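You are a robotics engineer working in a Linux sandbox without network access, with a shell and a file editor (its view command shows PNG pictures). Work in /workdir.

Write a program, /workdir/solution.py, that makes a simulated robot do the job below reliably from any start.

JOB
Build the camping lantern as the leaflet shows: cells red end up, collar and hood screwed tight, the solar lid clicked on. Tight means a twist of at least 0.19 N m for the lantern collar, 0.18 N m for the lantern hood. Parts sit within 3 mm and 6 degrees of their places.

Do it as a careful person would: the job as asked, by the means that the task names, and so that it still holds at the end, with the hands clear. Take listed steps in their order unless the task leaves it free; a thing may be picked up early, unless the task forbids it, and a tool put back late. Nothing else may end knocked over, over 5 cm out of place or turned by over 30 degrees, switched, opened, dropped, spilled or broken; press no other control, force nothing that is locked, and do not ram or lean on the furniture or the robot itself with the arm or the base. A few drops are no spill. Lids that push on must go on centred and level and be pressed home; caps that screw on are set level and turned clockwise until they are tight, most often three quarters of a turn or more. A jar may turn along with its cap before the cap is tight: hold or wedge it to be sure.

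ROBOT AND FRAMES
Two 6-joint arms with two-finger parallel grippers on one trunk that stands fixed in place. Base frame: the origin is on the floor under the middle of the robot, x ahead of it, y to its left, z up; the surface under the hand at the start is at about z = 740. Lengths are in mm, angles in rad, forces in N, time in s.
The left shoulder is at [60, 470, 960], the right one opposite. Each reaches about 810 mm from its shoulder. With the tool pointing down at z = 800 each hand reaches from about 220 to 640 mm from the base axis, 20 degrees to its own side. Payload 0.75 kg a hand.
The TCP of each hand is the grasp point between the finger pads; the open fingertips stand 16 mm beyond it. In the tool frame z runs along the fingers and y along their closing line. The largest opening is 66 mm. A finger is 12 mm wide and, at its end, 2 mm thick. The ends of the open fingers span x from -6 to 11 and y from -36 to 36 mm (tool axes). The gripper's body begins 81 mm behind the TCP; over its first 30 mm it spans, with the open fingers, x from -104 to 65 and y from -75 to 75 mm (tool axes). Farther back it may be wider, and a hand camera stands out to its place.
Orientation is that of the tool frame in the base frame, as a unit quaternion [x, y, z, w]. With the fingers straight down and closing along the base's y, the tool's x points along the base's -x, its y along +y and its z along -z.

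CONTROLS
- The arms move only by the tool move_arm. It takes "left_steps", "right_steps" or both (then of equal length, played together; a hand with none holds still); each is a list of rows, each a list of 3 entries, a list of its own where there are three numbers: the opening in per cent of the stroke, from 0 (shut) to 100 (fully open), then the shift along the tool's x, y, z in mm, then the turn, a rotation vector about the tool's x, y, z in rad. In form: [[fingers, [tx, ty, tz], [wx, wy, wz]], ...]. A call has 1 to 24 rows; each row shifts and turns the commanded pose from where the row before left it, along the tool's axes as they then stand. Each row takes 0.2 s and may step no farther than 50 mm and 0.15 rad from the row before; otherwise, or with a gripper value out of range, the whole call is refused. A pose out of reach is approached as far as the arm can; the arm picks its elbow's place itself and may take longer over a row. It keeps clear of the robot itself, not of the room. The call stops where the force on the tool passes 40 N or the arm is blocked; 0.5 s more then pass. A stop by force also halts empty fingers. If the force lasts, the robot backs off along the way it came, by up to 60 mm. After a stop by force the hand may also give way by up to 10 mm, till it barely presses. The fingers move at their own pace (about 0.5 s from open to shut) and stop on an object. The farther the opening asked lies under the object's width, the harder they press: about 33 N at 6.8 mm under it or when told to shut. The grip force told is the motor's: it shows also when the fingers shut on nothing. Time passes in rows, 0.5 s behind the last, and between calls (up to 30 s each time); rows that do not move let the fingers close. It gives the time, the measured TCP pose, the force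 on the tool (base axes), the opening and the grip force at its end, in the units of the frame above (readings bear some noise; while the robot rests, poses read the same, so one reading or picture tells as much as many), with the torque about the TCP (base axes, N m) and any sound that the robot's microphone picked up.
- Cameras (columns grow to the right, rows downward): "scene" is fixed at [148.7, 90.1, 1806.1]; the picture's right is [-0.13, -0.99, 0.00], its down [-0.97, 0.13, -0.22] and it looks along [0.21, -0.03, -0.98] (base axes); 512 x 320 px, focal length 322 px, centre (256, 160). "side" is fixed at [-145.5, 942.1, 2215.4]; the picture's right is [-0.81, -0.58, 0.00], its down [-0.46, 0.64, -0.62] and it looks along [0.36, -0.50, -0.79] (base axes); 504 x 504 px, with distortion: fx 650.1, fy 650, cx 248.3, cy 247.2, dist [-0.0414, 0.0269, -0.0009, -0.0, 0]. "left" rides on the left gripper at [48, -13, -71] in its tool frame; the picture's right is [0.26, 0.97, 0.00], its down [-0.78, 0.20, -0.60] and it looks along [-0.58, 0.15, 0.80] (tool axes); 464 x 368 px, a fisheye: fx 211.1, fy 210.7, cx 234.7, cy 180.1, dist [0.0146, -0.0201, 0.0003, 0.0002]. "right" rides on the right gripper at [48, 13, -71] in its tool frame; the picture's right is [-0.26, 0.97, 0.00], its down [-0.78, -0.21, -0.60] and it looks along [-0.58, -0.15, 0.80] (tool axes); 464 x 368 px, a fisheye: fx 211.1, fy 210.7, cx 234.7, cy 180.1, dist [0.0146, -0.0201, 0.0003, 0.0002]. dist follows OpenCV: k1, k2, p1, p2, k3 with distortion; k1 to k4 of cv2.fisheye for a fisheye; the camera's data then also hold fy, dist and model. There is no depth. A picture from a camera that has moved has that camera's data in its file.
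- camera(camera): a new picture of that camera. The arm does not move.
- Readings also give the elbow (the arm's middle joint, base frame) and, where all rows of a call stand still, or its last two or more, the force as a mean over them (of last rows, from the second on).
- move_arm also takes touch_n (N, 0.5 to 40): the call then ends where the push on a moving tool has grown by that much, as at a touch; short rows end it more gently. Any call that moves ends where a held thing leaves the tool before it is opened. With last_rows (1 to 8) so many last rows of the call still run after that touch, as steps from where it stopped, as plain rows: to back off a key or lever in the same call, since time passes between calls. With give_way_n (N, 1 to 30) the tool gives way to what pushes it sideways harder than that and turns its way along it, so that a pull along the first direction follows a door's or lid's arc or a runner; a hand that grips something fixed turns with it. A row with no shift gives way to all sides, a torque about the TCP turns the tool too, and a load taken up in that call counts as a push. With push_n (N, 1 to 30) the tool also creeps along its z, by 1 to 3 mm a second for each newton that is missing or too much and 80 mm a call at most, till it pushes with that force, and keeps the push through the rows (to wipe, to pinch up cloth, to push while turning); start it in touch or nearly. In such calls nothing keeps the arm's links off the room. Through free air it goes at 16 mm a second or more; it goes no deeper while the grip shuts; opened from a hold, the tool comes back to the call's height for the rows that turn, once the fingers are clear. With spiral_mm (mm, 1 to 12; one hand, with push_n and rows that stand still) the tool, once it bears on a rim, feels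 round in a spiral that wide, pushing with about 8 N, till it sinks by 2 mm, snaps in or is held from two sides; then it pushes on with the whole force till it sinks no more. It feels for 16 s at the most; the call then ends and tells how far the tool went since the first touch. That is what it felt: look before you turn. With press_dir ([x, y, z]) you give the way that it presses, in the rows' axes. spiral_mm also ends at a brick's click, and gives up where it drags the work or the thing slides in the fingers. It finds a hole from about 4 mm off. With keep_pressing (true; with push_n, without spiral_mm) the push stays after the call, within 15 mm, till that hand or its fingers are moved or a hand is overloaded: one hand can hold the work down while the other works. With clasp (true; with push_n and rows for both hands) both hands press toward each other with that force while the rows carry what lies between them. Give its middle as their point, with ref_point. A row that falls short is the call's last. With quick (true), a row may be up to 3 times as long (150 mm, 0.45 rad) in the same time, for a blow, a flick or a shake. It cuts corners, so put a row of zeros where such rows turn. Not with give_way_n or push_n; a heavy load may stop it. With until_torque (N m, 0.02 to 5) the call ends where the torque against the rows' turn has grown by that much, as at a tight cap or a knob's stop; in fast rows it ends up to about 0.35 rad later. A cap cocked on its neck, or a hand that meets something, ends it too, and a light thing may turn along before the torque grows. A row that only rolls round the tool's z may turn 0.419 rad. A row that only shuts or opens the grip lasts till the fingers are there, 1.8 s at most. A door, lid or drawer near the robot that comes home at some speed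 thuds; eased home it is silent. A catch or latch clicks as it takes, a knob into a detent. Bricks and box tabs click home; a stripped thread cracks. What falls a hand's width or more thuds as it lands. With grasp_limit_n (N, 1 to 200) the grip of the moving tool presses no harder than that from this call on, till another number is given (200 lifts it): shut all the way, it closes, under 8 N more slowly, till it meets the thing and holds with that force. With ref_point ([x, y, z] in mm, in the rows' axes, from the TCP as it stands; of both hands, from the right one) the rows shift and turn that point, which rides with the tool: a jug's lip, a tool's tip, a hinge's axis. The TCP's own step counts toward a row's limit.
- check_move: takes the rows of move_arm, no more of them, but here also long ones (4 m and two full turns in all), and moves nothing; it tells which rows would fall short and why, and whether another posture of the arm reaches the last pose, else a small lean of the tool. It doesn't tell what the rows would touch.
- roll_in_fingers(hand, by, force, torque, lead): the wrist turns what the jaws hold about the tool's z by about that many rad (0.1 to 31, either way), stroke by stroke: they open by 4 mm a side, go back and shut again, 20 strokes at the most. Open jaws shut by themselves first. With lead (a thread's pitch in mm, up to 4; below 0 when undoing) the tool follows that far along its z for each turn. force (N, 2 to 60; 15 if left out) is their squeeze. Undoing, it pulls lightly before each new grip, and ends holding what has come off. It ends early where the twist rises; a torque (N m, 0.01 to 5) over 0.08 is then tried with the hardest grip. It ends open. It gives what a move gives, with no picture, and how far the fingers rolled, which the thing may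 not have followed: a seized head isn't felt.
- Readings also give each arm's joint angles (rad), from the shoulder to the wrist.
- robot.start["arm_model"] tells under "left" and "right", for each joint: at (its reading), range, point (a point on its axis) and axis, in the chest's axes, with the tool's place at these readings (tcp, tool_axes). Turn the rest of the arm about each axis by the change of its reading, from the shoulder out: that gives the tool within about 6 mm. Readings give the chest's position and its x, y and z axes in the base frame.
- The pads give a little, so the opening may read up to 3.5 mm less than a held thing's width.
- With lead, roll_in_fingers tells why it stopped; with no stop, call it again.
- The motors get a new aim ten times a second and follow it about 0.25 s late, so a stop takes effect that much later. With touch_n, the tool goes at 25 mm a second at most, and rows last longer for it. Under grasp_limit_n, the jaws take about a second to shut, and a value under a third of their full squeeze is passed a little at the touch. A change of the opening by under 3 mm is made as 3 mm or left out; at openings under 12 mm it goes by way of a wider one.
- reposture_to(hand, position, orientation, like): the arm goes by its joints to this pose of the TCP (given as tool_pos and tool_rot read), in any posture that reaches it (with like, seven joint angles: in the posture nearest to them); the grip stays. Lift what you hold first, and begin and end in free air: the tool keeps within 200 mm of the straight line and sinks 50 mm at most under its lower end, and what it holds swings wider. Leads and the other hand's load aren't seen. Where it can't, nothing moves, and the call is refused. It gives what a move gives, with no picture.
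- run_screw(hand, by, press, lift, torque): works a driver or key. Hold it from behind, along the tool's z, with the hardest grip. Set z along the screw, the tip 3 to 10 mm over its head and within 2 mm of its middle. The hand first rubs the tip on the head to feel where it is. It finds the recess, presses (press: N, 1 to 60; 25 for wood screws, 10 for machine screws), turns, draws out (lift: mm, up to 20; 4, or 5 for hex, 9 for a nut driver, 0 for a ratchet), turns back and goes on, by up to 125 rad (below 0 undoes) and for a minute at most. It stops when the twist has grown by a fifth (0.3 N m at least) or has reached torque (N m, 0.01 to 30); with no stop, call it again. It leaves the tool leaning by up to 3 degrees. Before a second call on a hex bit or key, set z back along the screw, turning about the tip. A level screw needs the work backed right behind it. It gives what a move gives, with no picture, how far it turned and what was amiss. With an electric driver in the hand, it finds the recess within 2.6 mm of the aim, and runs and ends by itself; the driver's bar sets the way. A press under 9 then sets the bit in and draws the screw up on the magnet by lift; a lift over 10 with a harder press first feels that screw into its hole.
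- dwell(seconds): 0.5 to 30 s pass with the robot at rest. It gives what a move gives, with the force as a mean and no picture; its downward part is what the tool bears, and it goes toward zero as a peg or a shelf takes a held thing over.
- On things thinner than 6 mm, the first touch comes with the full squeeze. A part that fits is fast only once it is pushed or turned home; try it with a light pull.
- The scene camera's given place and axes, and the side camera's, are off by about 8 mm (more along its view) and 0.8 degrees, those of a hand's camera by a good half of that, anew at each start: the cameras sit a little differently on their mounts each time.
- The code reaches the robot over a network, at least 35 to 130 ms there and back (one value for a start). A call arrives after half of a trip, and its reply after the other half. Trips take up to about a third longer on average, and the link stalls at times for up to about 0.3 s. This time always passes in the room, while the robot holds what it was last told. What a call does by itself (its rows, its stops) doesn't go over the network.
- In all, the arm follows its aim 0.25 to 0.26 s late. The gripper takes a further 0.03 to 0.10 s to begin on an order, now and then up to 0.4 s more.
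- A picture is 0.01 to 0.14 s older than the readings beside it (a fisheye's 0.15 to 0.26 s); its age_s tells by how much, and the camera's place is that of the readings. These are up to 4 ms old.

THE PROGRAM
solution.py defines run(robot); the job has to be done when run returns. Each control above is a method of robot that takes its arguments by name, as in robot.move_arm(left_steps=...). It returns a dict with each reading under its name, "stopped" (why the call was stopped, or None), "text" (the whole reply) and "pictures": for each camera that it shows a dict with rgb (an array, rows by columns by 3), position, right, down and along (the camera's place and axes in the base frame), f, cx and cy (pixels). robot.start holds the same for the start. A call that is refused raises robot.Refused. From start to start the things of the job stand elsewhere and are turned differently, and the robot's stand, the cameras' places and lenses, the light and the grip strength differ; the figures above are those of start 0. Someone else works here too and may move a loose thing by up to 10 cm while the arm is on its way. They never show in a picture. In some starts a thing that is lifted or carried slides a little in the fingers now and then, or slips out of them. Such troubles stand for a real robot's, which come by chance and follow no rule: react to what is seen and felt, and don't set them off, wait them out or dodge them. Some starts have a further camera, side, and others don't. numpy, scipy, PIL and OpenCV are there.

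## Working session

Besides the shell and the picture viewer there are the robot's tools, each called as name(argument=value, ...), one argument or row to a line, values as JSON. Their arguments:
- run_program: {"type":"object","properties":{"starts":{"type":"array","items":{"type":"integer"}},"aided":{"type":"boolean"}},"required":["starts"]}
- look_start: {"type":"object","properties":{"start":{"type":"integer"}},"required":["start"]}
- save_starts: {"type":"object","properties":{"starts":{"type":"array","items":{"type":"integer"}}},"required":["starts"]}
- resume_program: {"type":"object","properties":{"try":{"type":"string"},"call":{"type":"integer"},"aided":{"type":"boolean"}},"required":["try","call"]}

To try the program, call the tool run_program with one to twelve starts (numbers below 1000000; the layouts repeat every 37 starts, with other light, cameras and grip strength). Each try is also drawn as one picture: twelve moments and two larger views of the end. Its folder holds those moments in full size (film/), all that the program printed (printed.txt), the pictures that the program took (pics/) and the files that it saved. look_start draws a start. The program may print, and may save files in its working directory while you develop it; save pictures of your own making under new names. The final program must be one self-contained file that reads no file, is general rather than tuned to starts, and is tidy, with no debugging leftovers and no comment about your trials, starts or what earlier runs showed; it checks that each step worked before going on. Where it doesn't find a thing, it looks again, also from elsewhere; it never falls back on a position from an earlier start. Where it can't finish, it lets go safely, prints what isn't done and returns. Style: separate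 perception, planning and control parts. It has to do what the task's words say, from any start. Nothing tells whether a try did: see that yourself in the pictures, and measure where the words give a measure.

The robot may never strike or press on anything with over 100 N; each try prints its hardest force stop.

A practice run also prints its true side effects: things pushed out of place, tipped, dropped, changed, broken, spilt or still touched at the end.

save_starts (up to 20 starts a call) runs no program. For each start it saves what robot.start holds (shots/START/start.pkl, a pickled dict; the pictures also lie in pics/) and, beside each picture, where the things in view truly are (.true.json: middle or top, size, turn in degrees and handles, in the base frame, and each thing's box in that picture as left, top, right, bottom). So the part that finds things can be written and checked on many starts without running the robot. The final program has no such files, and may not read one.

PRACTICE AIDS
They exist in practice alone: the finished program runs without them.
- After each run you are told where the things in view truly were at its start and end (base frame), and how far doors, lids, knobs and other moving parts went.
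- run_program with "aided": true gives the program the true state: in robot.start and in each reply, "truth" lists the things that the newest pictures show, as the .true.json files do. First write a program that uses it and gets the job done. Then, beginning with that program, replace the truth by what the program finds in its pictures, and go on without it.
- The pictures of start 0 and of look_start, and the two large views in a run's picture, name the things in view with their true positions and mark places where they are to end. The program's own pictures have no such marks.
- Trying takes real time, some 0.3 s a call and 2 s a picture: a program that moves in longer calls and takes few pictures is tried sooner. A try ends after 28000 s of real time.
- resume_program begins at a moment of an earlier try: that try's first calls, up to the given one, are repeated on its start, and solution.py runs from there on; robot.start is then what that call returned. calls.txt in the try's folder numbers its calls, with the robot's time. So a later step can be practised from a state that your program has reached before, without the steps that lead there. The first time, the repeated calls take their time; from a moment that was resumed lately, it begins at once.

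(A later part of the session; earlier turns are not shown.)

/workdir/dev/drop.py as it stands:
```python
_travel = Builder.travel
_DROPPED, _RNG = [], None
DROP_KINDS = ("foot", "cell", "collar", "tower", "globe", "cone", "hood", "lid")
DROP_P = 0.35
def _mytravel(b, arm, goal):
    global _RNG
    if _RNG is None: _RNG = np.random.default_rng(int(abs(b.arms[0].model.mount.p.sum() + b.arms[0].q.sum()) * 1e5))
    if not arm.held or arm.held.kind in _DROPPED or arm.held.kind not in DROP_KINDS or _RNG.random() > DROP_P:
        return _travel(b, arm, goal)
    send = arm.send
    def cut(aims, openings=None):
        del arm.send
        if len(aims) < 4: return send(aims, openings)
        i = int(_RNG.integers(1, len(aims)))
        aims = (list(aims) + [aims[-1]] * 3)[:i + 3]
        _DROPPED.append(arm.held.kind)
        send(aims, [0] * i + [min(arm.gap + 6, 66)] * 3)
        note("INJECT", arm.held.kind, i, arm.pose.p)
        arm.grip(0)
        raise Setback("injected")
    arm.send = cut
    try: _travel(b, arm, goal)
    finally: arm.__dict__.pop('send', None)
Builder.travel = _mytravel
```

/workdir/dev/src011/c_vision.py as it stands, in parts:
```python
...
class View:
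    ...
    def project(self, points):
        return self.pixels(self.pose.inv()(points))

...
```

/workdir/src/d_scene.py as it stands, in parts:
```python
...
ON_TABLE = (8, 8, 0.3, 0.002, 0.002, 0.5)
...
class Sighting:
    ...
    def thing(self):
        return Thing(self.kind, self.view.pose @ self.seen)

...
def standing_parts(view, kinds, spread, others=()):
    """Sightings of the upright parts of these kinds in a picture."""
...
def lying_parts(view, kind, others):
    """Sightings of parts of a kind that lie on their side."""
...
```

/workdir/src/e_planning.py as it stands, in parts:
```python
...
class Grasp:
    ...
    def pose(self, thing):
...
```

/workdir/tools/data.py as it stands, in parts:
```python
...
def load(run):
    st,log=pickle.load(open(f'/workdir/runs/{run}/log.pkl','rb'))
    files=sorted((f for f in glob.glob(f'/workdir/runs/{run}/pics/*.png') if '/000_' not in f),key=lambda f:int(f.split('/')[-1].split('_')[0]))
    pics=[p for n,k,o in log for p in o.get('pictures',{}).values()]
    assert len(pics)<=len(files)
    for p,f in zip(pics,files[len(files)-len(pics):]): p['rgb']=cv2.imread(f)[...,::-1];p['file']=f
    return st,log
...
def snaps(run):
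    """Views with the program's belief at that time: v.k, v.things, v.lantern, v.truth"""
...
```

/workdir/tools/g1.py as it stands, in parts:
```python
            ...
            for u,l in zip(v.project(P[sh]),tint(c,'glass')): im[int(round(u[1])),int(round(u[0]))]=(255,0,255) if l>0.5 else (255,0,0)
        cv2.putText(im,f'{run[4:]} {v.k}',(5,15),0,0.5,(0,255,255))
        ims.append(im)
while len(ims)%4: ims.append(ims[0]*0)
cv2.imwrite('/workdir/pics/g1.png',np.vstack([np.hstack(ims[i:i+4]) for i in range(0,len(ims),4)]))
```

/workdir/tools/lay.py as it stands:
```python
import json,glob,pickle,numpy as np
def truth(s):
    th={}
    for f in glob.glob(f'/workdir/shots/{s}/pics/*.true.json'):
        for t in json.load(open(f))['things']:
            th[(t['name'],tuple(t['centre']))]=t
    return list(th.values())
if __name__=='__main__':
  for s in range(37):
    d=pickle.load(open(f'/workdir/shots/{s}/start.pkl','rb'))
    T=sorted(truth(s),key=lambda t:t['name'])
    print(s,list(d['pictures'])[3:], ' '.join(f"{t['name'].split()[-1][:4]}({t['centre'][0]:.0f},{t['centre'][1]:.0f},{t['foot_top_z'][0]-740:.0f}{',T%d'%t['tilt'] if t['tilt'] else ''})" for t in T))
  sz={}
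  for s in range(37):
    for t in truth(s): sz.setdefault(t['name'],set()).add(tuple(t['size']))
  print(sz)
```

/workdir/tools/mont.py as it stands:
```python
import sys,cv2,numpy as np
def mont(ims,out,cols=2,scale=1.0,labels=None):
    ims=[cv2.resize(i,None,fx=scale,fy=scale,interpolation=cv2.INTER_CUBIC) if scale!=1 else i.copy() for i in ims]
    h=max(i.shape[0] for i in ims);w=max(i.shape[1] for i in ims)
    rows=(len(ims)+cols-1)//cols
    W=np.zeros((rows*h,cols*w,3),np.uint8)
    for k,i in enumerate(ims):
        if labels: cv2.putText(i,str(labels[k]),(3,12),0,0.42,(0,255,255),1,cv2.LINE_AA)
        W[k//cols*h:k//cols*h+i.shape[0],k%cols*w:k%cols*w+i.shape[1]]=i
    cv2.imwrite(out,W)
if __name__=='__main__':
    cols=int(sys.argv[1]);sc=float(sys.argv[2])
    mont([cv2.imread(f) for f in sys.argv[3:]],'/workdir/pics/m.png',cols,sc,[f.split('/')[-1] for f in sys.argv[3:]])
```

run_program(
  starts=[173,180,184,174,179,151,154,182,148,150,152,153],
  aided=true,
)

```text
start 173: the program ran to its end; ended at 1173 s after 997 calls; force stops 0; side effects: none; picture: runs/015_start173/film.png
truly, at the start (base frame, mm): lantern foot middle [472.0, 200.0, 760.0], turned 96.0 degrees; lantern cell middle [332.0, 208.0, 765.0], turned -23.0 degrees; lantern cell middle [383.0, 275.0, 769.0], turned -90.0 degrees; lantern cell middle [403.0, 50.0, 765.0], turned -70.0 degrees; lamp tower middle [570.0, 163.0, 760.0], turned 148.0 degrees; lantern globe middle [383.0, -122.0, 770.0], turned -132.0 degrees; mirror cone middle [456.0, -256.0, 749.0], turned -42.0 degrees; lantern collar middle [503.0, 112.0, 793.0], turned -97.0 degrees; lantern hood middle [338.0, 129.0, 749.0], turned -8.0 degrees; solar lid middle [453.0, -14.0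, 745.0], turned -91.0 degrees; lantern leaflet middle [719.0, 136.0, 873.0], turned -95.0 degrees
truly, at the end (base frame, mm): lantern foot middle [300.0, 22.0, 760.0], turned 31.0 degrees; lantern cell middle [292.0, 34.0, 769.0], turned 25.0 degrees; lantern cell middle [314.0, 23.0, 769.0], turned -57.0 degrees; lantern cell middle [292.0, 10.0, 769.0], turned -138.0 degrees; lamp tower middle [300.0, 22.0, 827.0], turned -172.0 degrees; lantern globe middle [447.0, -179.0, 767.0], turned 104.0 degrees; mirror cone middle [456.0, -257.0, 749.0], turned -42.0 degrees; lantern collar middle [300.0, 22.0, 823.0], turned 28.0 degrees; lantern hood middle [338.0, 129.0, 749.0], turned -8.0 degrees; solar lid middle [454.0, -14.0, 745.0], turned -90.0 degrees; green solar torch middle [340.0, -564.0, 764.0], turned -90.0 degrees; orange plug middle [501.0, 596.0, 746.0], turned -90.0 degrees; torch box lid flap middle [353.0, -687.0, 741.0], turned to -0.0 degrees (shut 90.0, open 0.0)
truly, parts that move: torch box lid flap turns from 90 (shut) to 0 (open) degrees: -0 at the start, -0 to -0 on the way, -0 at the end; torch box right lid wing turns from 90 (shut) to 0 (open) degrees: 0 at the start, 0 to 0 on the way, 0 at the end; torch box left lid wing turns from 90 (shut) to 0 (open) degrees: 0 at the start, 0 to 0 on the way, 0 at the end; torch box lid turns from 90 (shut) to 0 (open) degrees: 0 at the start, 0 to 0 on the way, 0 at the end
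Stopped, as no globe is in sight. Not done: globe, cone, hood, lid.

start 180: the program ran to its end; ended at 2158 s after 1625 calls; force stops 0; side effects: none; picture: runs/015_start180/film.png
truly, at the start (base frame, mm): lantern foot middle [413.0, -213.0, 760.0], turned 9.0 degrees; lantern cell middle [334.0, 210.0, 765.0], turned -9.0 degrees; lantern cell middle [496.0, 197.0, 765.0], turned 12.0 degrees; lantern cell middle [449.0, 114.0, 765.0], turned -133.0 degrees; lamp tower middle [354.0, -24.0, 760.0], turned -117.0 degrees; lantern globe middle [577.0, 147.0, 770.0], turned -119.0 degrees; mirror cone middle [602.0, -224.0, 749.0], turned 14.0 degrees; lantern collar middle [438.0, -77.0, 793.0], turned -65.0 degrees; lantern hood middle [509.0, -219.0, 749.0], turned -177.0 degrees; solar lid middle [472.0, 32.0, 745.0], turned 139.0 degrees
truly, at the end (base frame, mm): lantern foot middle [357.0, -144.0, 760.0], turned -23.0 degrees; lantern cell middle [362.0, -132.0, 769.0], turned 33.0 degrees; lantern cell middle [365.0, -156.0, 769.0], turned 120.0 degrees; lantern cell middle [345.0, 32.0, 747.0], turned -119.0 degrees; lamp tower middle [354.0, -24.0, 760.0], turned -117.0 degrees; lantern globe middle [577.0, 147.0, 770.0], turned -119.0 degrees; mirror cone middle [602.0, -224.0, 749.0], turned 14.0 degrees; lantern collar middle [438.0, -77.0, 793.0], turned -65.0 degrees; lantern hood middle [509.0, -219.0, 749.0], turned -177.0 degrees; solar lid middle [472.0, 32.0, 745.0], turned 139.0 degrees; green solar torch middle [390.0, -614.0, 764.0], turned -90.0 degrees; orange plug middle [551.0, 546.0, 746.0], turned -90.0 degrees; torch box lid flap middle [403.0, -737.0, 741.0], turned to -0.0 degrees (shut 90.0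, open 0.0)
truly, parts that move: torch box lid flap turns from 90 (shut) to 0 (open) degrees: -0 at the start, -0 to -0 on the way, -0 at the end
Stopped, as the cell doesn't come within reach. Not done: cell, collar, tower, globe, cone, hood, lid.

start 184: the program ran to its end; ended at 673 s after 505 calls; force stops 0; side effects: none; picture: runs/015_start184/film.png
truly, at the start (base frame, mm): lantern foot middle [528.0, 51.0, 760.0], turned -112.0 degrees; lantern cell middle [392.0, 392.0, 765.0], turned 74.0 degrees; lantern cell middle [487.0, 259.0, 765.0], turned 45.0 degrees; lantern cell middle [520.0, 227.0, 765.0], turned -172.0 degrees; lamp tower middle [588.0, 251.0, 760.0], turned -58.0 degrees; lantern globe middle [564.0, 150.0, 770.0], turned -148.0 degrees; mirror cone middle [499.0, -50.0, 749.0], turned -121.0 degrees; lantern collar middle [389.0, 12.0, 793.0], turned 159.0 degrees; lantern hood middle [429.0, -145.0, 749.0], turned -67.0 degrees; solar lid middle [595.0, -56.0, 745.0], turned -174.0 degrees
truly, at the end (base frame, mm): lantern foot middle [406.0, 123.0, 760.0], turned -147.0 degrees; lantern cell middle [413.0, 135.0, 769.0], turned -44.0 degrees; lantern cell middle [414.0, 111.0, 769.0], turned 17.0 degrees; lantern cell middle [392.0, 122.0, 769.0], turned -99.0 degrees; lamp tower middle [590.0, 250.0, 760.0], turned -54.0 degrees; lantern globe middle [564.0, 150.0, 770.0], turned -148.0 degrees; mirror cone middle [499.0, -50.0, 749.0], turned -121.0 degrees; lantern collar middle [406.0, 123.0, 823.0], turned -66.0 degrees; lantern hood middle [429.0, -145.0, 749.0], turned -67.0 degrees; solar lid middle [595.0, -56.0, 745.0], turned -174.0 degrees; green solar torch middle [390.0,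 -564.0, 764.0], turned -90.0 degrees; torch box lid flap middle [403.0, -687.0, 741.0], turned to -0.0 degrees (shut 90.0, open 0.0); orange plug middle [551.0, 596.0, 746.0], turned -90.0 degrees
truly, parts that move: torch box lid flap turns from 90 (shut) to 0 (open) degrees: -0 at the start, -0 to -0 on the way, -0 at the end; torch box lid turns from 90 (shut) to 0 (open) degrees: 0 at the start, 0 to 0 on the way, 0 at the end; torch box left lid wing turns from 90 (shut) to 0 (open) degrees: 0 at the start, 0 to 0 on the way, 0 at the end
Stopped, as no hand gets at the tower. Not done: tower, globe, cone, hood, lid.

start 174: the program ran to its end; ended at 933 s after 769 calls; force stops 0; side effects: none; picture: runs/015_start174/film.png
truly, at the start (base frame, mm): lantern foot middle [613.0, 97.0, 760.0], turned 12.0 degrees; lantern cell middle [599.0, 227.0, 765.0], turned 69.0 degrees; lantern cell middle [433.0, 125.0, 769.0], turned -90.0 degrees; lantern cell middle [423.0, 8.0, 765.0], turned -131.0 degrees; lamp tower middle [505.0, 214.0, 760.0], turned 37.0 degrees; lantern globe middle [439.0, -409.0, 770.0], turned 35.0 degrees; mirror cone middle [360.0, -198.0, 749.0], turned 149.0 degrees; lantern collar middle [493.0, -112.0, 793.0], turned -61.0 degrees; lantern hood middle [490.0, -199.0, 749.0], turned 180.0 degrees; solar lid middle [394.0, -304.0, 745.0], turned -167.0 degrees
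truly, at the end (base frame, mm): lantern foot middle [360.0, -75.0, 760.0], turned -1.0 degrees; lantern cell middle [348.0, -82.0, 769.0], turned 71.0 degrees; lantern cell middle [361.0, -62.0, 769.0], turned -42.0 degrees; lantern cell middle [372.0, -83.0, 769.0], turned 121.0 degrees; lamp tower middle [505.0, 214.0, 760.0], turned 37.0 degrees; lantern globe middle [439.0, -409.0, 770.0], turned 35.0 degrees; mirror cone middle [360.0, -198.0, 749.0], turned 149.0 degrees; lantern collar middle [453.0, -144.0, 760.0], turned 56.0 degrees; lantern hood middle [493.0, -202.0, 749.0], turned 175.0 degrees; solar lid middle [394.0, -304.0, 745.0], turned -167.0 degrees; orange plug middle [551.0, 446.0, 746.0], turned -90.0 degrees; green solar torch middle [390.0, -715.0, 764.0], turned -90.0 degrees
Stopped, as no collar is in sight. Not done: collar, tower, globe, cone, hood, lid.

start 179: the program ran to its end; ended at 720 s after 569 calls; force stops 0; side effects: none; picture: runs/015_start179/film.png
truly, at the start (base frame, mm): lantern foot middle [426.0, 43.0, 760.0], turned -122.0 degrees; lantern cell middle [387.0, 336.0, 747.0], turned -179.0 degrees; lantern cell middle [569.0, 189.0, 765.0], turned -162.0 degrees; lantern cell middle [452.0, 113.0, 765.0], turned -75.0 degrees; lamp tower middle [415.0, 117.0, 760.0], turned -180.0 degrees; lantern globe middle [380.0, -253.0, 770.0], turned 20.0 degrees; mirror cone middle [367.0, -156.0, 749.0], turned 9.0 degrees; lantern collar middle [566.0, 12.0, 793.0], turned 144.0 degrees; lantern hood middle [455.0, -95.0, 749.0], turned 136.0 degrees; solar lid middle [617.0, -280.0, 745.0], turned -168.0 degrees
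truly, at the end (base frame, mm): lantern foot middle [350.0, 60.0, 760.0], turned -128.0 degrees; lantern cell middle [361.0, 52.0, 769.0], turned -71.0 degrees; lantern cell middle [338.0, 55.0, 769.0], turned 70.0 degrees; lantern cell middle [352.0, 74.0, 769.0], turned -152.0 degrees; lamp tower middle [350.0, 61.0, 827.0], turned -165.0 degrees; lantern globe middle [380.0, -253.0, 770.0], turned 20.0 degrees; mirror cone middle [367.0, -156.0, 749.0], turned 9.0 degrees; lantern collar middle [350.0, 60.0, 823.0], turned -58.0 degrees; lantern hood middle [455.0, -95.0, 749.0], turned 136.0 degrees; solar lid middle [617.0, -280.0, 745.0], turned -168.0 degrees; green solar torch middle [390.0, -614.0, 764.0], turned -90.0 degrees; orange plug middle [551.0, 546.0, 746.0], turned -90.0 degrees; torch box lid flap middle [403.0, -737.0, 741.0], turned to -0.0 degrees (shut 90.0, open 0.0)
truly, parts that move: torch box lid flap turns from 90 (shut) to 0 (open) degrees: -0 at the start, -0 to -0 on the way, -0 at the end
Stopped, as the right arm doesn't reach [ 386. -248.  825.]. Not done: globe, cone, hood, lid.

start 151: the program ran to its end; ended at 1386 s after 1155 calls; force stops 0; side effects: none; picture: runs/015_start151/film.png
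truly, at the start (base frame, mm): lantern foot middle [500.0, 390.0, 760.0], turned -3.0 degrees; lantern cell middle [360.0, 183.0, 765.0], turned -157.0 degrees; lantern cell middle [436.0, 181.0, 765.0], turned 168.0 degrees; lantern cell middle [496.0, 115.0, 765.0], turned 160.0 degrees; lamp tower middle [438.0, 137.0, 760.0], turned -141.0 degrees; lantern globe middle [461.0, 21.0, 770.0], turned -75.0 degrees; mirror cone middle [553.0, -108.0, 749.0], turned 72.0 degrees; lantern collar middle [517.0, 180.0, 793.0], turned -148.0 degrees; lantern hood middle [497.0, -267.0, 749.0], turned 168.0 degrees; solar lid middle [613.0, 51.0, 745.0], turned 166.0 degrees
truly, at the end (base frame, mm): lantern foot middle [360.0, 79.0, 760.0], turned -61.0 degrees; lantern cell middle [360.0, 65.0, 769.0], turned 155.0 degrees; lantern cell middle [348.0, 87.0, 769.0], turned -143.0 degrees; lantern cell middle [373.0, 86.0, 769.0], turned 66.0 degrees; lamp tower middle [360.0, 79.0, 827.0], turned -59.0 degrees; lantern globe middle [360.0, 79.0, 831.0], turned 13.0 degrees; mirror cone middle [360.0, 79.0, 858.0], turned 134.0 degrees; lantern collar middle [360.0, 79.0, 823.0], turned -34.0 degrees; lantern hood middle [360.0, 79.0, 876.0], turned -95.0 degrees; solar lid middle [360.0, 79.0, 886.0], turned -123.0 degrees; green solar torch middle [390.0, -564.0, 764.0], turned -90.0 degrees; torch box lid flap middle [403.0, -687.0, 741.0], turned to -0.0 degrees (shut 90.0, open 0.0); orange plug middle [551.0, 596.0, 746.0], turned -90.0 degrees
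truly, parts that move: torch box lid flap turns from 90 (shut) to 0 (open) degrees: -0 at the start, -0 to -0 on the way, -0 at the end; torch box lid turns from 90 (shut) to 0 (open) degrees: 0 at the start, 0 to 0 on the way, 0 at the end
The lantern is built: collar and hood felt tight, and the lid clicked.

start 154: the program ran to its end; ended at 1196 s after 1022 calls; force stops 0; side effects: ln hood on the floor; picture: runs/015_start154/film.png
truly, at the start (base frame, mm): lantern foot middle [497.0, 118.0, 760.0], turned 102.0 degrees; lantern cell middle [619.0, 351.0, 765.0], turned 109.0 degrees; lantern cell middle [383.0, 251.0, 765.0], turned -10.0 degrees; lantern cell middle [335.0, 343.0, 765.0], turned 22.0 degrees; lamp tower middle [467.0, 393.0, 760.0], turned -55.0 degrees; lantern globe middle [584.0, 47.0, 770.0], turned 53.0 degrees; mirror cone middle [565.0, -136.0, 749.0], turned 173.0 degrees; lantern collar middle [354.0, 171.0, 793.0], turned 105.0 degrees; lantern hood middle [449.0, -34.0, 749.0], turned 82.0 degrees; solar lid middle [478.0, -159.0, 745.0], turned -150.0 degrees
truly, at the end (base frame, mm): lantern foot middle [342.0, 0.0, 760.0], turned 112.0 degrees; lantern cell middle [353.0, -10.0, 769.0], turned 82.0 degrees; lantern cell middle [344.0, 13.0, 769.0], turned -78.0 degrees; lantern cell middle [329.0, -5.0, 769.0], turned 92.0 degrees; lamp tower middle [342.0, 0.0, 827.0], turned -15.0 degrees; lantern globe middle [343.0, 0.0, 831.0], turned 139.0 degrees; mirror cone middle [342.0, 0.0, 858.0], turned 103.0 degrees; lantern collar middle [342.0, 0.0, 823.0], turned -122.0 degrees; lantern hood middle [483.0, -2966.0, 9.0], turned 134.0 degrees; solar lid middle [478.0, -159.0, 745.0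], turned -150.0 degrees; green solar torch middle [390.0, -564.0, 764.0], turned -90.0 degrees; torch box lid flap middle [403.0, -687.0, 741.0], turned to -0.0 degrees (shut 90.0, open 0.0); orange plug middle [551.0, 596.0, 746.0], turned -90.0 degrees
truly, parts that move: torch box lid flap turns from 90 (shut) to 0 (open) degrees: -0 at the start, -0 to -0 on the way, -0 at the end; torch box lid turns from 90 (shut) to 0 (open) degrees: 0 at the start, 0 to 0 on the way, 0 at the end; torch box left lid wing turns from 90 (shut) to 0 (open) degrees: 0 at the start, 0 to 0 on the way, 0 at the end
Stopped, as no hood is in sight. Not done: hood, lid.

start 182: the program ran to its end; ended at 1455 s after 1207 calls; force stops 0; side effects: none; picture: runs/015_start182/film.png
truly, at the start (base frame, mm): lantern foot middle [463.0, -149.0, 760.0], turned -80.0 degrees; lantern cell middle [478.0, 315.0, 765.0], turned -65.0 degrees; lantern cell middle [485.0, 98.0, 769.0], turned 18.0 degrees; lantern cell middle [599.0, -13.0, 765.0], turned -7.0 degrees; lamp tower middle [606.0, 145.0, 760.0], turned 87.0 degrees; lantern globe middle [420.0, -14.0, 770.0], turned -16.0 degrees; mirror cone middle [586.0, -119.0, 749.0], turned 107.0 degrees; lantern collar middle [603.0, 55.0, 793.0], turned 144.0 degrees; lantern hood middle [559.0, -247.0, 749.0], turned 16.0 degrees; solar lid middle [595.0, -376.0, 745.0], turned 137.0 degrees
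truly, at the end (base frame, mm): lantern foot middle [415.0, -122.0, 760.0], turned -114.0 degrees; lantern cell middle [403.0, -131.0, 769.0], turned -102.0 degrees; lantern cell middle [413.0, -108.0, 769.0], turned 60.0 degrees; lantern cell middle [428.0, -128.0, 769.0], turned -11.0 degrees; lamp tower middle [415.0, -122.0, 827.0], turned 16.0 degrees; lantern globe middle [414.0, -122.0, 831.0], turned -143.0 degrees; mirror cone middle [415.0, -122.0, 858.0], turned -92.0 degrees; lantern collar middle [415.0, -122.0, 823.0], turned -117.0 degrees; lantern hood middle [415.0, -122.0, 876.0], turned 118.0 degrees; solar lid middle [415.0, -122.0, 886.0], turned 63.0 degrees; green solar torch middle [440.0, -665.0, 764.0], turned -90.0 degrees; orange plug middle [601.0, 496.0, 746.0], turned -90.0 degrees
truly, parts that move: torch box lid flap turns from 90 (shut) to 0 (open) degrees: -0 at the start, -0 to -0 on the way, -0 at the end
The lantern is built: collar and hood felt tight, and the lid clicked.

start 148: the program ran to its end; ended at 1168 s after 1210 calls; force stops 0; side effects: none; picture: runs/015_start148/film.png
truly, at the start (base frame, mm): lantern foot middle [426.0, 98.0, 760.0], turned 64.0 degrees; lantern cell middle [396.0, 352.0, 769.0], turned -61.0 degrees; lantern cell middle [602.0, 178.0, 765.0], turned -147.0 degrees; lantern cell middle [569.0, 252.0, 765.0], turned 102.0 degrees; lamp tower middle [297.0, 344.0, 760.0], turned -165.0 degrees; lantern globe middle [372.0, -134.0, 770.0], turned -122.0 degrees; mirror cone middle [633.0, -249.0, 749.0], turned 179.0 degrees; lantern collar middle [458.0, 212.0, 793.0], turned -109.0 degrees; lantern hood middle [485.0, -124.0, 749.0], turned 18.0 degrees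; solar lid middle [382.0, -266.0, 745.0], turned 106.0 degrees
truly, at the end (base frame, mm): lantern foot middle [305.0, 17.0, 760.0], turned 79.0 degrees; lantern cell middle [352.0, -18.0, 747.0], turned -54.0 degrees; lantern cell middle [309.0, 4.0, 769.0], turned 105.0 degrees; lantern cell middle [291.0, 20.0, 769.0], turned 117.0 degrees; lamp tower middle [297.0, 344.0, 760.0], turned -165.0 degrees; lantern globe middle [372.0, -134.0, 770.0], turned -122.0 degrees; mirror cone middle [633.0, -249.0, 749.0], turned 179.0 degrees; lantern collar middle [458.0, 212.0, 793.0], turned -109.0 degrees; lantern hood middle [485.0, -124.0, 749.0], turned 18.0 degrees; solar lid middle [382.0, -266.0, 745.0], turned 106.0 degrees; green solar torch middle [340.0, -565.0, 764.0], turned -90.0 degrees; orange plug middle [501.0, 596.0, 746.0], turned -90.0 degrees; torch box lid flap middle [353.0, -687.0, 741.0], turned to -0.0 degrees (shut 90.0, open 0.0)
truly, parts that move: torch box lid flap turns from 90 (shut) to 0 (open) degrees: -0 at the start, -0 to -0 on the way, -0 at the end; torch box right lid wing turns from 90 (shut) to 0 (open) degrees: 0 at the start, 0 to 0 on the way, 0 at the end; torch box lid turns from 90 (shut) to 0 (open) degrees: 0 at the start, 0 to 0 on the way, 0 at the end; torch box left lid wing turns from 90 (shut) to 0 (open) degrees: 0 at the start, 0 to 0 on the way, 0 at the end
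Stopped, as no hand gets at the cell. Not done: cell, collar, tower, globe, cone, hood, lid.

start 150: the program ran to its end; ended at 1015 s after 865 calls; force stops 0; side effects: none; picture: runs/015_start150/film.png
truly, at the start (base frame, mm): lantern foot middle [443.0, 63.0, 760.0], turned 91.0 degrees; lantern cell middle [477.0, 418.0, 765.0], turned 123.0 degrees; lantern cell middle [492.0, 346.0, 765.0], turned -106.0 degrees; lantern cell middle [569.0, -88.0, 765.0], turned -139.0 degrees; lamp tower middle [484.0, 173.0, 760.0], turned 118.0 degrees; lantern globe middle [383.0, -116.0, 770.0], turned -179.0 degrees; mirror cone middle [648.0, -260.0, 749.0], turned -50.0 degrees; lantern collar middle [595.0, 91.0, 793.0], turned -128.0 degrees; lantern hood middle [494.0, -15.0, 749.0], turned 87.0 degrees; solar lid middle [368.0, -209.0, 745.0], turned -84.0 degrees
truly, at the end (base frame, mm): lantern foot middle [362.0, 75.0, 760.0], turned 85.0 degrees; lantern cell middle [349.0, 76.0, 769.0], turned 122.0 degrees; lantern cell middle [371.0, 87.0, 769.0], turned 141.0 degrees; lantern cell middle [369.0, 62.0, 769.0], turned 43.0 degrees; lamp tower middle [362.0, 76.0, 827.0], turned 138.0 degrees; lantern globe middle [452.0, -68.0, 767.0], turned -157.0 degrees; mirror cone middle [648.0, -260.0, 749.0], turned -50.0 degrees; lantern collar middle [362.0, 75.0, 823.0], turned 1.0 degrees; lantern hood middle [494.0, -15.0, 749.0], turned 87.0 degrees; solar lid middle [368.0, -209.0, 745.0], turned -84.0 degrees; green solar torch middle [390.0, -615.0, 764.0], turned -90.0 degrees; orange plug middle [551.0, 546.0, 746.0], turned -90.0 degrees; torch box lid flap middle [403.0, -737.0, 741.0], turned to -0.0 degrees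 (shut 90.0, open 0.0)
truly, parts that move: torch box lid flap turns from 90 (shut) to 0 (open) degrees: -0 at the start, -0 to -0 on the way, -0 at the end; torch box left lid wing turns from 90 (shut) to 0 (open) degrees: 0 at the start, 0 to 0 on the way, 0 at the end
Stopped, as no globe is in sight. Not done: globe, cone, hood, lid.

start 152: the program ran to its end; ended at 573 s after 413 calls; force stops 0; side effects: ln foot on the floor; picture: runs/015_start152/film.png
truly, at the start (base frame, mm): lantern foot middle [410.0, -19.0, 760.0], turned 145.0 degrees; lantern cell middle [497.0, 214.0, 765.0], turned -114.0 degrees; lantern cell middle [499.0, 16.0, 765.0], turned 90.0 degrees; lantern cell middle [512.0, -18.0, 765.0], turned 100.0 degrees; lamp tower middle [335.0, 196.0, 760.0], turned -58.0 degrees; lantern globe middle [409.0, -137.0, 770.0], turned 67.0 degrees; mirror cone middle [489.0, -358.0, 749.0], turned -125.0 degrees; lantern collar middle [502.0, -184.0, 793.0], turned 7.0 degrees; lantern hood middle [593.0, -195.0, 749.0], turned 43.0 degrees; solar lid middle [371.0, -306.0, 745.0], turned -163.0 degrees
truly, at the end (base frame, mm): lantern foot middle [-1525.0, 332.0, 29.0], turned -24.0 degrees; lantern cell middle [497.0, 214.0, 765.0], turned -114.0 degrees; lantern cell middle [499.0, 16.0, 765.0], turned 90.0 degrees; lantern cell middle [512.0, -18.0, 765.0], turned 100.0 degrees; lamp tower middle [335.0, 196.0, 760.0], turned -58.0 degrees; lantern globe middle [409.0, -137.0, 770.0], turned 67.0 degrees; mirror cone middle [489.0, -358.0, 749.0], turned -125.0 degrees; lantern collar middle [502.0, -184.0, 793.0], turned 7.0 degrees; lantern hood middle [593.0, -195.0, 749.0], turned 43.0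 degrees; solar lid middle [371.0, -306.0, 745.0], turned -163.0 degrees; orange plug middle [551.0, 446.0, 746.0], turned -90.0 degrees; green solar torch middle [390.0, -715.0, 764.0], turned -90.0 degrees
Stopped, as no foot is in sight. Not done: foot, cell, cell, cell, collar, tower, globe, cone, hood, lid.

start 153: the program ran to its end; ended at 1013 s after 821 calls; force stops 0; side effects: none; picture: runs/015_start153/film.png
truly, at the start (base frame, mm): lantern foot middle [382.0, -12.0, 760.0], turned 3.0 degrees; lantern cell middle [294.0, 346.0, 765.0], turned -26.0 degrees; lantern cell middle [440.0, 277.0, 765.0], turned -97.0 degrees; lantern cell middle [535.0, 164.0, 765.0], turned 128.0 degrees; lamp tower middle [464.0, 162.0, 760.0], turned -134.0 degrees; lantern globe middle [496.0, -42.0, 770.0], turned -25.0 degrees; mirror cone middle [386.0, -93.0, 749.0], turned 98.0 degrees; lantern collar middle [508.0, 295.0, 793.0], turned -63.0 degrees; lantern hood middle [401.0, -205.0, 749.0], turned -10.0 degrees; solar lid middle [503.0, -149.0, 745.0], turned -91.0 degrees; lantern leaflet middle [720.0, -20.0, 873.0], turned -93.0 degrees; green solar torch middle [340.0, -565.0, 764.0], turned -90.0 degrees
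truly, at the end (base frame, mm): lantern foot middle [301.0, -24.0, 760.0], turned -24.0 degrees; lantern cell middle [287.0, -25.0, 769.0], turned 9.0 degrees; lantern cell middle [309.0, -35.0, 769.0], turned -152.0 degrees; lantern cell middle [306.0, -11.0, 769.0], turned 51.0 degrees; lamp tower middle [302.0, -24.0, 827.0], turned -54.0 degrees; lantern globe middle [361.0, -8.0, 767.0], turned -164.0 degrees; mirror cone middle [385.0, -92.0, 749.0], turned 96.0 degrees; lantern collar middle [301.0, -24.0, 823.0], turned 29.0 degrees; lantern hood middle [401.0, -205.0, 749.0], turned -10.0 degrees; solar lid middle [503.0, -149.0, 745.0], turned -91.0 degrees; green solar torch middle [340.0, -565.0, 764.0], turned -90.0 degrees; orange plug middle [501.0, 596.0, 746.0], turned -90.0 degrees; torch box lid flap middle [353.0, -687.0, 741.0], turned to -0.0 degrees (shut 90.0, open 0.0)
truly, parts that move: torch box lid flap turns from 90 (shut) to 0 (open) degrees: -0 at the start, -0 to -0 on the way, -0 at the end; torch box right lid wing turns from 90 (shut) to 0 (open) degrees: 0 at the start, 0 to 0 on the way, 0 at the end; torch box lid turns from 90 (shut) to 0 (open) degrees: 0 at the start, 0 to 0 on the way, 0 at the end; torch box left lid wing turns from 90 (shut) to 0 (open) degrees: 0 at the start, 0 to 0 on the way, 0 at the end
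Stopped, as no globe is in sight. Not done: globe, cone, hood, lid.
```

```bash
cd /workdir; cat > tools/inj.py <<'E'
import sys,glob,pickle
for d in sorted(glob.glob(f'/workdir/runs/{sys.argv[1]}*')):
    st,log=pickle.load(open(d+'/log.pkl','rb'));print(d.split('/')[-1])
    N=[l.strip() for l in open(d+'/notes.txt')];seen={}
    for l in N:
        if 'INJECT' in l:
            k=int(l.split()[0]);kind=l.split()[2]
            T=[t for t in log[min(k+3,len(log)-1)][2].get('truth',[]) if kind in t['name'] and 'torch' not in t['name']]
            print('  ',l,[(tuple(round(x) for x in t['centre']),round(t['tilt'])) for t in T])
        if 'SETBACK' in l and 'injected' not in l:
            m=l.split(' ',2)[2];seen[m]=seen.get(m,0)+1
    print('  ',seen)
E
python3 tools/inj.py 015 | cut -c1-250
```

```text
015_start148
   127 INJECT foot 5 [299.75  24.88 783.47] [((307, 22, 762), 0)]
   221 INJECT cell 16 [298.06   7.21 855.21] [((307, 7, 787), 90), ((602, 178, 765), 0), ((289, 24, 769), 0)]
   {"the cell doesn't go on": 4, 'no hand gets at the cell': 8}
015_start150
   244 INJECT cell 8 [492.22  91.53 798.05] [((347, 72, 769), 0), ((368, 86, 769), 0), ((487, 84, 747), 90)]
   581 INJECT globe 8 [473.83  50.28 873.51] [((452, -68, 767), 90)]
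   {"the cell isn't where it was": 1, 'no globe is in sight': 7}
015_start151
   333 INJECT collar 2 [501.17 178.52 849.96] [((514, 183, 793), 0)]
   572 INJECT globe 8 [449.81 105.69 944.41] [((462, 100, 770), 0)]
   661 INJECT cone 5 [491.49  30.2  829.74] [((522, -48, 749), 0)]
   769 INJECT hood 13 [483.38 -47.93 841.43] [((479, -112, 749), 0)]
   1053 INJECT lid 8 [495.88 100.49 771.54] [((530, 87, 745), 0)]
   {'the left arm was stopped (stopped in row 5 (left hand): the held thing left the tool; the commanded pose is now the measured one)': 1, 'the left arm was stopped (stopped in row 9 (left hand): the held thing left the tool; the commanded pose is n
015_start152
   129 INJECT foot 5 [344.42   3.55 795.53] [((356, 3, 786), 1)]
   {'no foot is in sight': 7}
015_start153
   158 INJECT cell 11 [305.46  11.86 844.19] [((294, 346, 765), 0), ((347, 86, 765), 0), ((535, 164, 765), 0)]
   536 INJECT globe 15 [342.88 -53.99 951.63] [((361, -8, 767), 90)]
   {'no globe is in sight': 7}
015_start154
   192 INJECT cell 7 [336.32 196.07 900.68] [((619, 351, 765), 0), ((344, 17, 769), 0), ((332, 269, 765), 0)]
   491 INJECT globe 3 [484.12  81.51 813.95] [((528, 69, 770), 0)]
   647 INJECT cone 5 [ 519.83 -150.67  912.37] [((565, -191, 749), 0)]
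   736 INJECT hood 30 [316.21 -25.91 921.24] [((483, -2966, 9), 180)]
   {'no hood is in sight': 7}
015_start173
   123 INJECT foot 6 [353.51  73.49 819.62] [((410, 135, 760), 0)]
   213 INJECT cell 6 [318.94  45.84 854.46] [((282, 105, 747), 90), ((383, 275, 769), 0), ((296, 7, 769), 0)]
   473 INJECT collar 3 [471.34 104.71 848.86] [((500, 116, 793), 0)]
   713 INJECT globe 9 [362.67 -58.36 945.87] [((447, -179, 767), 90)]
   {'no globe is in sight': 7}
015_start174
   128 INJECT foot 15 [367.6  -50.48 788.9 ] [((368, -50, 760), 0)]
   225 INJECT cell 6 [415.4  -87.83 844.39] [((599, 227, 765), 0), ((433, 125, 769), 0), ((452, -92, 765), 0)]
   485 INJECT collar 18 [362.99 -95.92 851.76] [((453, -144, 760), 110)]
   {'no collar is in sight': 7}
015_start179
   152 INJECT cell 1 [427.14 102.93 846.93] [((387, 336, 747), 90), ((569, 189, 765), 0), ((451, 115, 765), 0)]
   {"the right arm doesn't reach [ 386. -248.  825.]": 6, "the right arm doesn't reach [ 386. -248.  826.]": 2}
015_start180
   153 INJECT cell 3 [343.31  27.01 795.83] [((334, 210, 765), 0), ((496, 197, 765), 0), ((379, 60, 747), 90)]
   {"the cell doesn't come within reach": 7, "the cell isn't where it was": 1}
015_start182
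   192 INJECT cell 6 [ 426.96 -115.29  841.24] [((478, 315, 765), 0), ((485, 98, 769), 0), ((457, -133, 765), 0)]
   452 INJECT collar 7 [513.82   9.27 790.66] [((517, 31, 793), 0)]
   624 INJECT tower 10 [404.54  51.84 799.13] [((410, 59, 760), 0)]
   852 INJECT cone 11 [ 474.5  -156.55  920.74] [((490, -158, 749), 0)]
   {"the right arm doesn't reach [ 537. -171.  771.]": 1, 'the right arm was stopped (stopped in row 12 (right hand): the held thing left the tool; the commanded pose is now the measured one)': 1}
015_start184
   215 INJECT cell 9 [422.4  138.76 853.62] [((392, 392, 765), 0), ((421, 111, 769), 0), ((437, 155, 765), 0)]
   332 INJECT collar 2 [391.91  24.36 846.58] [((390, 12, 793), 0)]
   476 INJECT tower 5 [564.91 230.44 923.94] [((590, 250, 760), 0)]
   {'no hand gets at the tower': 7}
```

```bash
cd /workdir && for r in 179 182; do grep -v "  go\|  bear" runs/015_start$r/notes.txt | grep -B4 "doesn't reach" | head -12 | cut -c1-200; echo; done; grep -v "  go\|  bear" runs/015_start184/notes.txt | grep -i "tower" | tail -12 | cut -c1-250 | uniq -f1; echo;  grep -v "  go\|  bear" runs/015_start180/notes.txt | awk '$1>290 && $1<420' | cut -c1-200; echo; grep -v "  go\|  bear" runs/015_start148/notes.txt | awk '$1>215 && $1<330' | cut -c1-250 | head -40
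```

```text
519 lantern 0.85 157 [-0.27  0.12  0.06 -0.   -0.    0.03] [352.07  64.35 740.56]
519 TOP tower 0.81 37 [-0.21 -0.06 67.98] 68.54
520 TAKE globe right [ 384.53 -249.2   740.35] [-0.  0.  1.] 379.23 36.0 16.86
523 locate globe 0.99 0.99 [-0.09  0.44  0.75]
523 SETBACK the right arm doesn't reach [ 386. -248.  825.]
526 TAKE globe right [ 384.44 -248.75  741.09] [-0.  0.  1.] 49.29 36.0 16.86
529 locate globe 1.0 1.0 [ 0.25 -0.47  0.08]
529 SETBACK the right arm doesn't reach [ 386. -248.  825.]
532 TAKE globe right [ 384.69 -249.22  741.17] [-0.  0.  1.] 49.21 36.0 16.86
535 locate globe 0.99 0.99 [-0.03 -0.02 -0.13]
535 SETBACK the right arm doesn't reach [ 386. -248.  825.]
538 TAKE globe right [ 384.66 -249.24  741.04] [-0.  0.  1.] 49.22 36.0 16.86

648 gap tower 17.6 [-0.67  0.15 -0.68]
651 inhand 0.8 50 [ 0.08  0.07 -0.1   0.01  0.35  0.81] [22.63 -0.01 24.55]
651 SET tower [ 536. -172.  740.] [0. 0. 1.] [ 0.44  0.48 -0.76]
654 inhand 0.78 49 [ 0.11  0.12 -0.14  0.08 -0.38  0.32] [22.73  0.11 24.42]
659 SETBACK the right arm doesn't reach [ 537. -171.  771.]

455 TAKE tower left [590.46 251.96 740.17] [-0.  0.  1.] 335.71 0.0 0.27
458 locate tower 0.67 0.89 [-0.51 -0.02  0.5 ]
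472 gap tower 17.3 [0.34 0.31 0.03]
476 INJECT tower 5 [564.91 230.44 923.94]
483 FOUND {'tower'} 1 cone[501. -50. 740.] hood[ 431. -145.  740.] lid[597. -56. 740.] globe[566. 150. 740.] tower[664. -29. 740.]
483 SETBACK no hand gets at the tower

295 PECK cell [0. 0.] [ 0.15 -0.05 18.55] [0.  0.8 0.4]
301 lantern 0.68 224 [-0.17 -0.63 -0.23  0.   -0.    0.  ] [ 354.19 -146.99  739.65]
301 TOP cell 0.6 40 [-7.56 12.19  3.65] 3.33
302 TAKE cell left [397.18  71.76 746.98] [-0.8 -0.6 -0. ] 36.73 -3.0 24.8
305 locate cell 0.83 0.83 [ 0.17  1.06 -0.43]
314 gap cell 12.6 [ 0.62 -0.59  0.15]
317 inhand 0.72 53 [-0.06  0.34 -0.29  0.   -0.42 -0.06] [-25.71   0.29   9.48]
317 SET cell [403.91  17.85 747.15] [-0.82 -0.57 -0.01] [-0.05 -0.02 -1.  ]
320 inhand 0.72 53 [-0.07  0.04  0.09 -0.   -0.07 -0.05] [-25.78   0.34   9.57]
326 rest [-0.49  0.06 -0.66] [-3.9  6.7  4.9]
330 TAKE cell right [403.39  17.93 747.15] [-0.82 -0.57 -0.01] 34.82 4.0 24.1
333 locate cell 0.8 0.8 [-0.09 -1.3  -0.47]
341 gap cell 12.6 [ 0.15 -0.38 -0.43]
344 inhand 0.69 49 [-1.65 -0.32  0.34 -0.   -0.49 -0.16] [-28.38  -0.36  13.02]
344 SET cell [365.06  15.98 747.34] [-0.87  0.5  -0.01] [ 0.06 -0.03 -1.  ]
347 inhand 0.75 48 [-0.35 -0.07  0.46 -0.   -0.1   0.32] [-28.73  -0.42  13.48]
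353 rest [ 0.36  0.47 -2.06] [1.2 3.1 3.5]
357 TAKE cell left [365.44  16.5  747.34] [-0.87  0.5  -0.01] 330.3 4.0 27.33
360 locate cell 0.82 0.82 [-0.45  0.45 -0.34]
369 gap cell 12.6 [0.96 0.44 0.15]
372 inhand 0.76 49 [-0.93  0.38  0.08 -0.    0.19  0.09] [-26.82   0.35  13.14]
372 SET cell [403.91  17.85 747.11] [-0.82 -0.57 -0.  ] [ 0.05  0.04 -1.  ]
375 inhand 0.65 49 [-0.15  0.09  0.03 -0.   -0.35 -0.23] [-26.97   0.45  13.17]
381 rest [ 0.73 -1.21 -0.16] [ 1.1 -1.3  0.6]
385 TAKE cell right [404.73  16.47 747.11] [-0.82 -0.57 -0.  ] 34.82 4.0 24.09
388 locate cell 0.82 0.82 [-0.73 -1.5  -0.35]
396 gap cell 12.6 [ 0.18 -0.47  0.35]
399 inhand 0.62 48 [-0.93 -0.35  0.57 -0.   -0.23 -0.03] [-27.65  -0.51  13.93]
399 SET cell [365.06  15.98 747.04] [-0.87  0.5  -0.  ] [ 0.05 -0.03 -1.  ]
402 inhand 0.73 48 [-0.37 -0.07  0.49 -0.   -0.05  0.25] [-28.01  -0.58  14.41]
407 rest [-0.42 -0.28 -1.64] [-2.7 -5.8  2.3]
410 TAKE cell right [364.67  15.73 747.04] [-0.87  0.5  -0.  ] 150.3 4.0 27.96
414 locate cell 0.78 0.78 [-0.4   1.33  0.24]

217 gap cell 12.5 [-0.25 -0.73 -0.76]
220 inhand 0.61 38 [-0.17  0.02  0.31  0.39  0.11 -0.1 ] [ 1.59 -0.07 41.54]
221 INJECT cell 16 [298.06   7.21 855.21]
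222 SETBACK injected
262 FOUND {'cell'} 12 collar[452. 208. 740.] lid[ 374. -269.  740.] hood[ 477. -128.  740.] globe[ 364. -137.  740.] tower[292. 342. 740.] cell[597. 173. 740.] cone[ 624. -254.  740.]
263 TAKE cell left [596.52 172.77 739.64] [-0. -0.  1.] -28.98 16.0 10.56
266 locate cell 0.92 0.92 [ 0.25  0.22 -0.37]
276 gap cell 12.5 [-0.69  0.01 -0.44]
279 inhand 0.85 46 [ 0.48  0.34 -0.32  0.    0.8  -0.09] [13.54  0.33 40.63]
279 SET cell [548. 168. 740.] [0. 0. 1.] [ 0.25 -0.14 -0.96]
282 inhand 0.91 46 [-0.   -0.01 -0.06 -0.01 -0.05  0.43] [13.54  0.31 40.57]
288 rest [ 0.27 -0.89 -0.47] [ 1.4 -0.5  1.7]
291 TAKE cell left [548.49 166.91 740.  ] [0. 0. 1.] -31.81 0.0 0.94
294 locate cell 0.89 0.89 [-0.82  0.24 -0.31]
301 gap cell 12.5 [-0.04 -0.01  0.07]
304 inhand 0.74 39 [-0.05  0.27 -0.28  0.14  0.17 -0.02] [ 1.91  0.25 41.78]
307 inhand 0.57 40 [ 0.25  0.01  0.58 -0.39  0.31  0.96] [ 2.16  0.27 42.37]
307 lantern 0.6 176 [-0.26 -0.25 -0.28  0.   -0.    0.05] [295.48  18.71 740.72]
315 inhand 0.55 40 [-0.2   0.09  0.69 -0.04  0.54  0.11] [ 1.96  0.35 43.05]
327 inhand 0.59 39 [ 0.32  0.14 -0.83 -0.28  0.09  0.53] [ 2.27  0.49 42.23]
327 PECK cell [0. 0.] [ 1.95 -1.31 53.68] [ 1.5 -2.7  9. ]
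```

```bash
cd /workdir && grep -v "  go\|  bear\|PECK\|inhand" runs/015_start148/notes.txt | tail -22 | cut -c1-250 | uniq -f1; cat > tools/g2.py <<'E'
from data import *
ims=[]
for run,k,kind in (('015_start184',483,'tower'),('015_start148',1209,'cell'),('015_start150',592,'globe'),('015_start153',546,'globe'),('015_start173',725,'globe'),('015_start174',497,'collar')):
    V=snaps(run)
    v=min(V,key=lambda v:abs(v.k-k))
    im=v.rgb.clip(0,255).astype(np.uint8)[...,::-1].copy()
    known=[t for t in v.things if t.kind!=kind]+v.lantern.things
    if kind in('cell','tower'):
      for s in standing_parts(v,[kind],ON_TABLE,known)+lying_parts(v,kind,known):
        print(run,v.k,s.thing.pose.p,s.thing.pose.axis,s.score,s.fit.support,s.fit.expected)
        cv2.circle(im,tuple(v.project(s.thing.middle).astype(int).tolist()),14,(255,0,255))
    cv2.putText(im,f'{run[4:]} {v.k}',(5,15),0,0.5,(0,255,255))
    ims.append(im)
cv2.imwrite('/workdir/pics/g1.png',cv2.resize(np.vstack([np.hstack(ims[i:i+3]) for i in range(0,len(ims),3)]),None,fx=1.35,fy=1.35,interpolation=cv2.INTER_CUBIC))
E
cd tools; python3 g2.py
```

```text
698 gap cell 12.5 [0.99 0.19 0.53]
704 lantern 0.66 175 [ 0.64 -1.43 -0.07  0.    0.   -0.02] [296.72  16.07 740.7 ]
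866 SETBACK the cell doesn't go on
870 lantern 0.72 185 [ 1.39 -1.58  0.15  0.    0.   -0.02] [298.11  14.49 740.85]
1063 SETBACK the cell doesn't go on
1064 SET cell [428.  32. 740.] [ 0. -0.  1.] [ 0.03 -0.1  -0.99]
1073 rest [ 0.75 -1.22  1.65] [ 0.2 -0.6  0.4]
1076 TAKE cell left [428.84  30.44 740.  ] [ 0. -0.  1.] -49.99 0.0 0.86
1079 locate cell 0.88 0.88 [-0.27  2.18 -0.15]
1090 gap cell 12.5 [ 1.44  0.03 -1.24]
1096 lantern 0.7 181 [ 0.03 -1.13  0.03 -0.    0.   -0.01] [298.14  13.36 740.88]
1173 lantern 0.61 218 [-0.12  0.63 -0.04  0.    0.    0.05] [298.02  13.99 740.84]
1173 TOP cell 0.57 40 [-7.12 13.18  2.52] 3.37
1185 FOUND {'cell'} 4 collar[452. 208. 740.] lid[ 374. -269.  740.] hood[ 477. -128.  740.] globe[ 364. -137.  740.] tower[292. 342. 740.] cone[ 624. -254.  740.] cell[365.  -7. 747.]
1185 SETBACK no hand gets at the cell
015_start184 483 [593.3  250.1  740.02] [-0.  0.  1.] 0.9817189 1.0 50
015_start184 483 [584.92 247.74 750.52] [0.97 0.24 0.  ] 0.96178687 0.9714285714285714 35
015_start148 1185 [365.69  -7.71 746.99] [-0.82 -0.57 -0.  ] 0.86764705 0.8676470588235294 68
```

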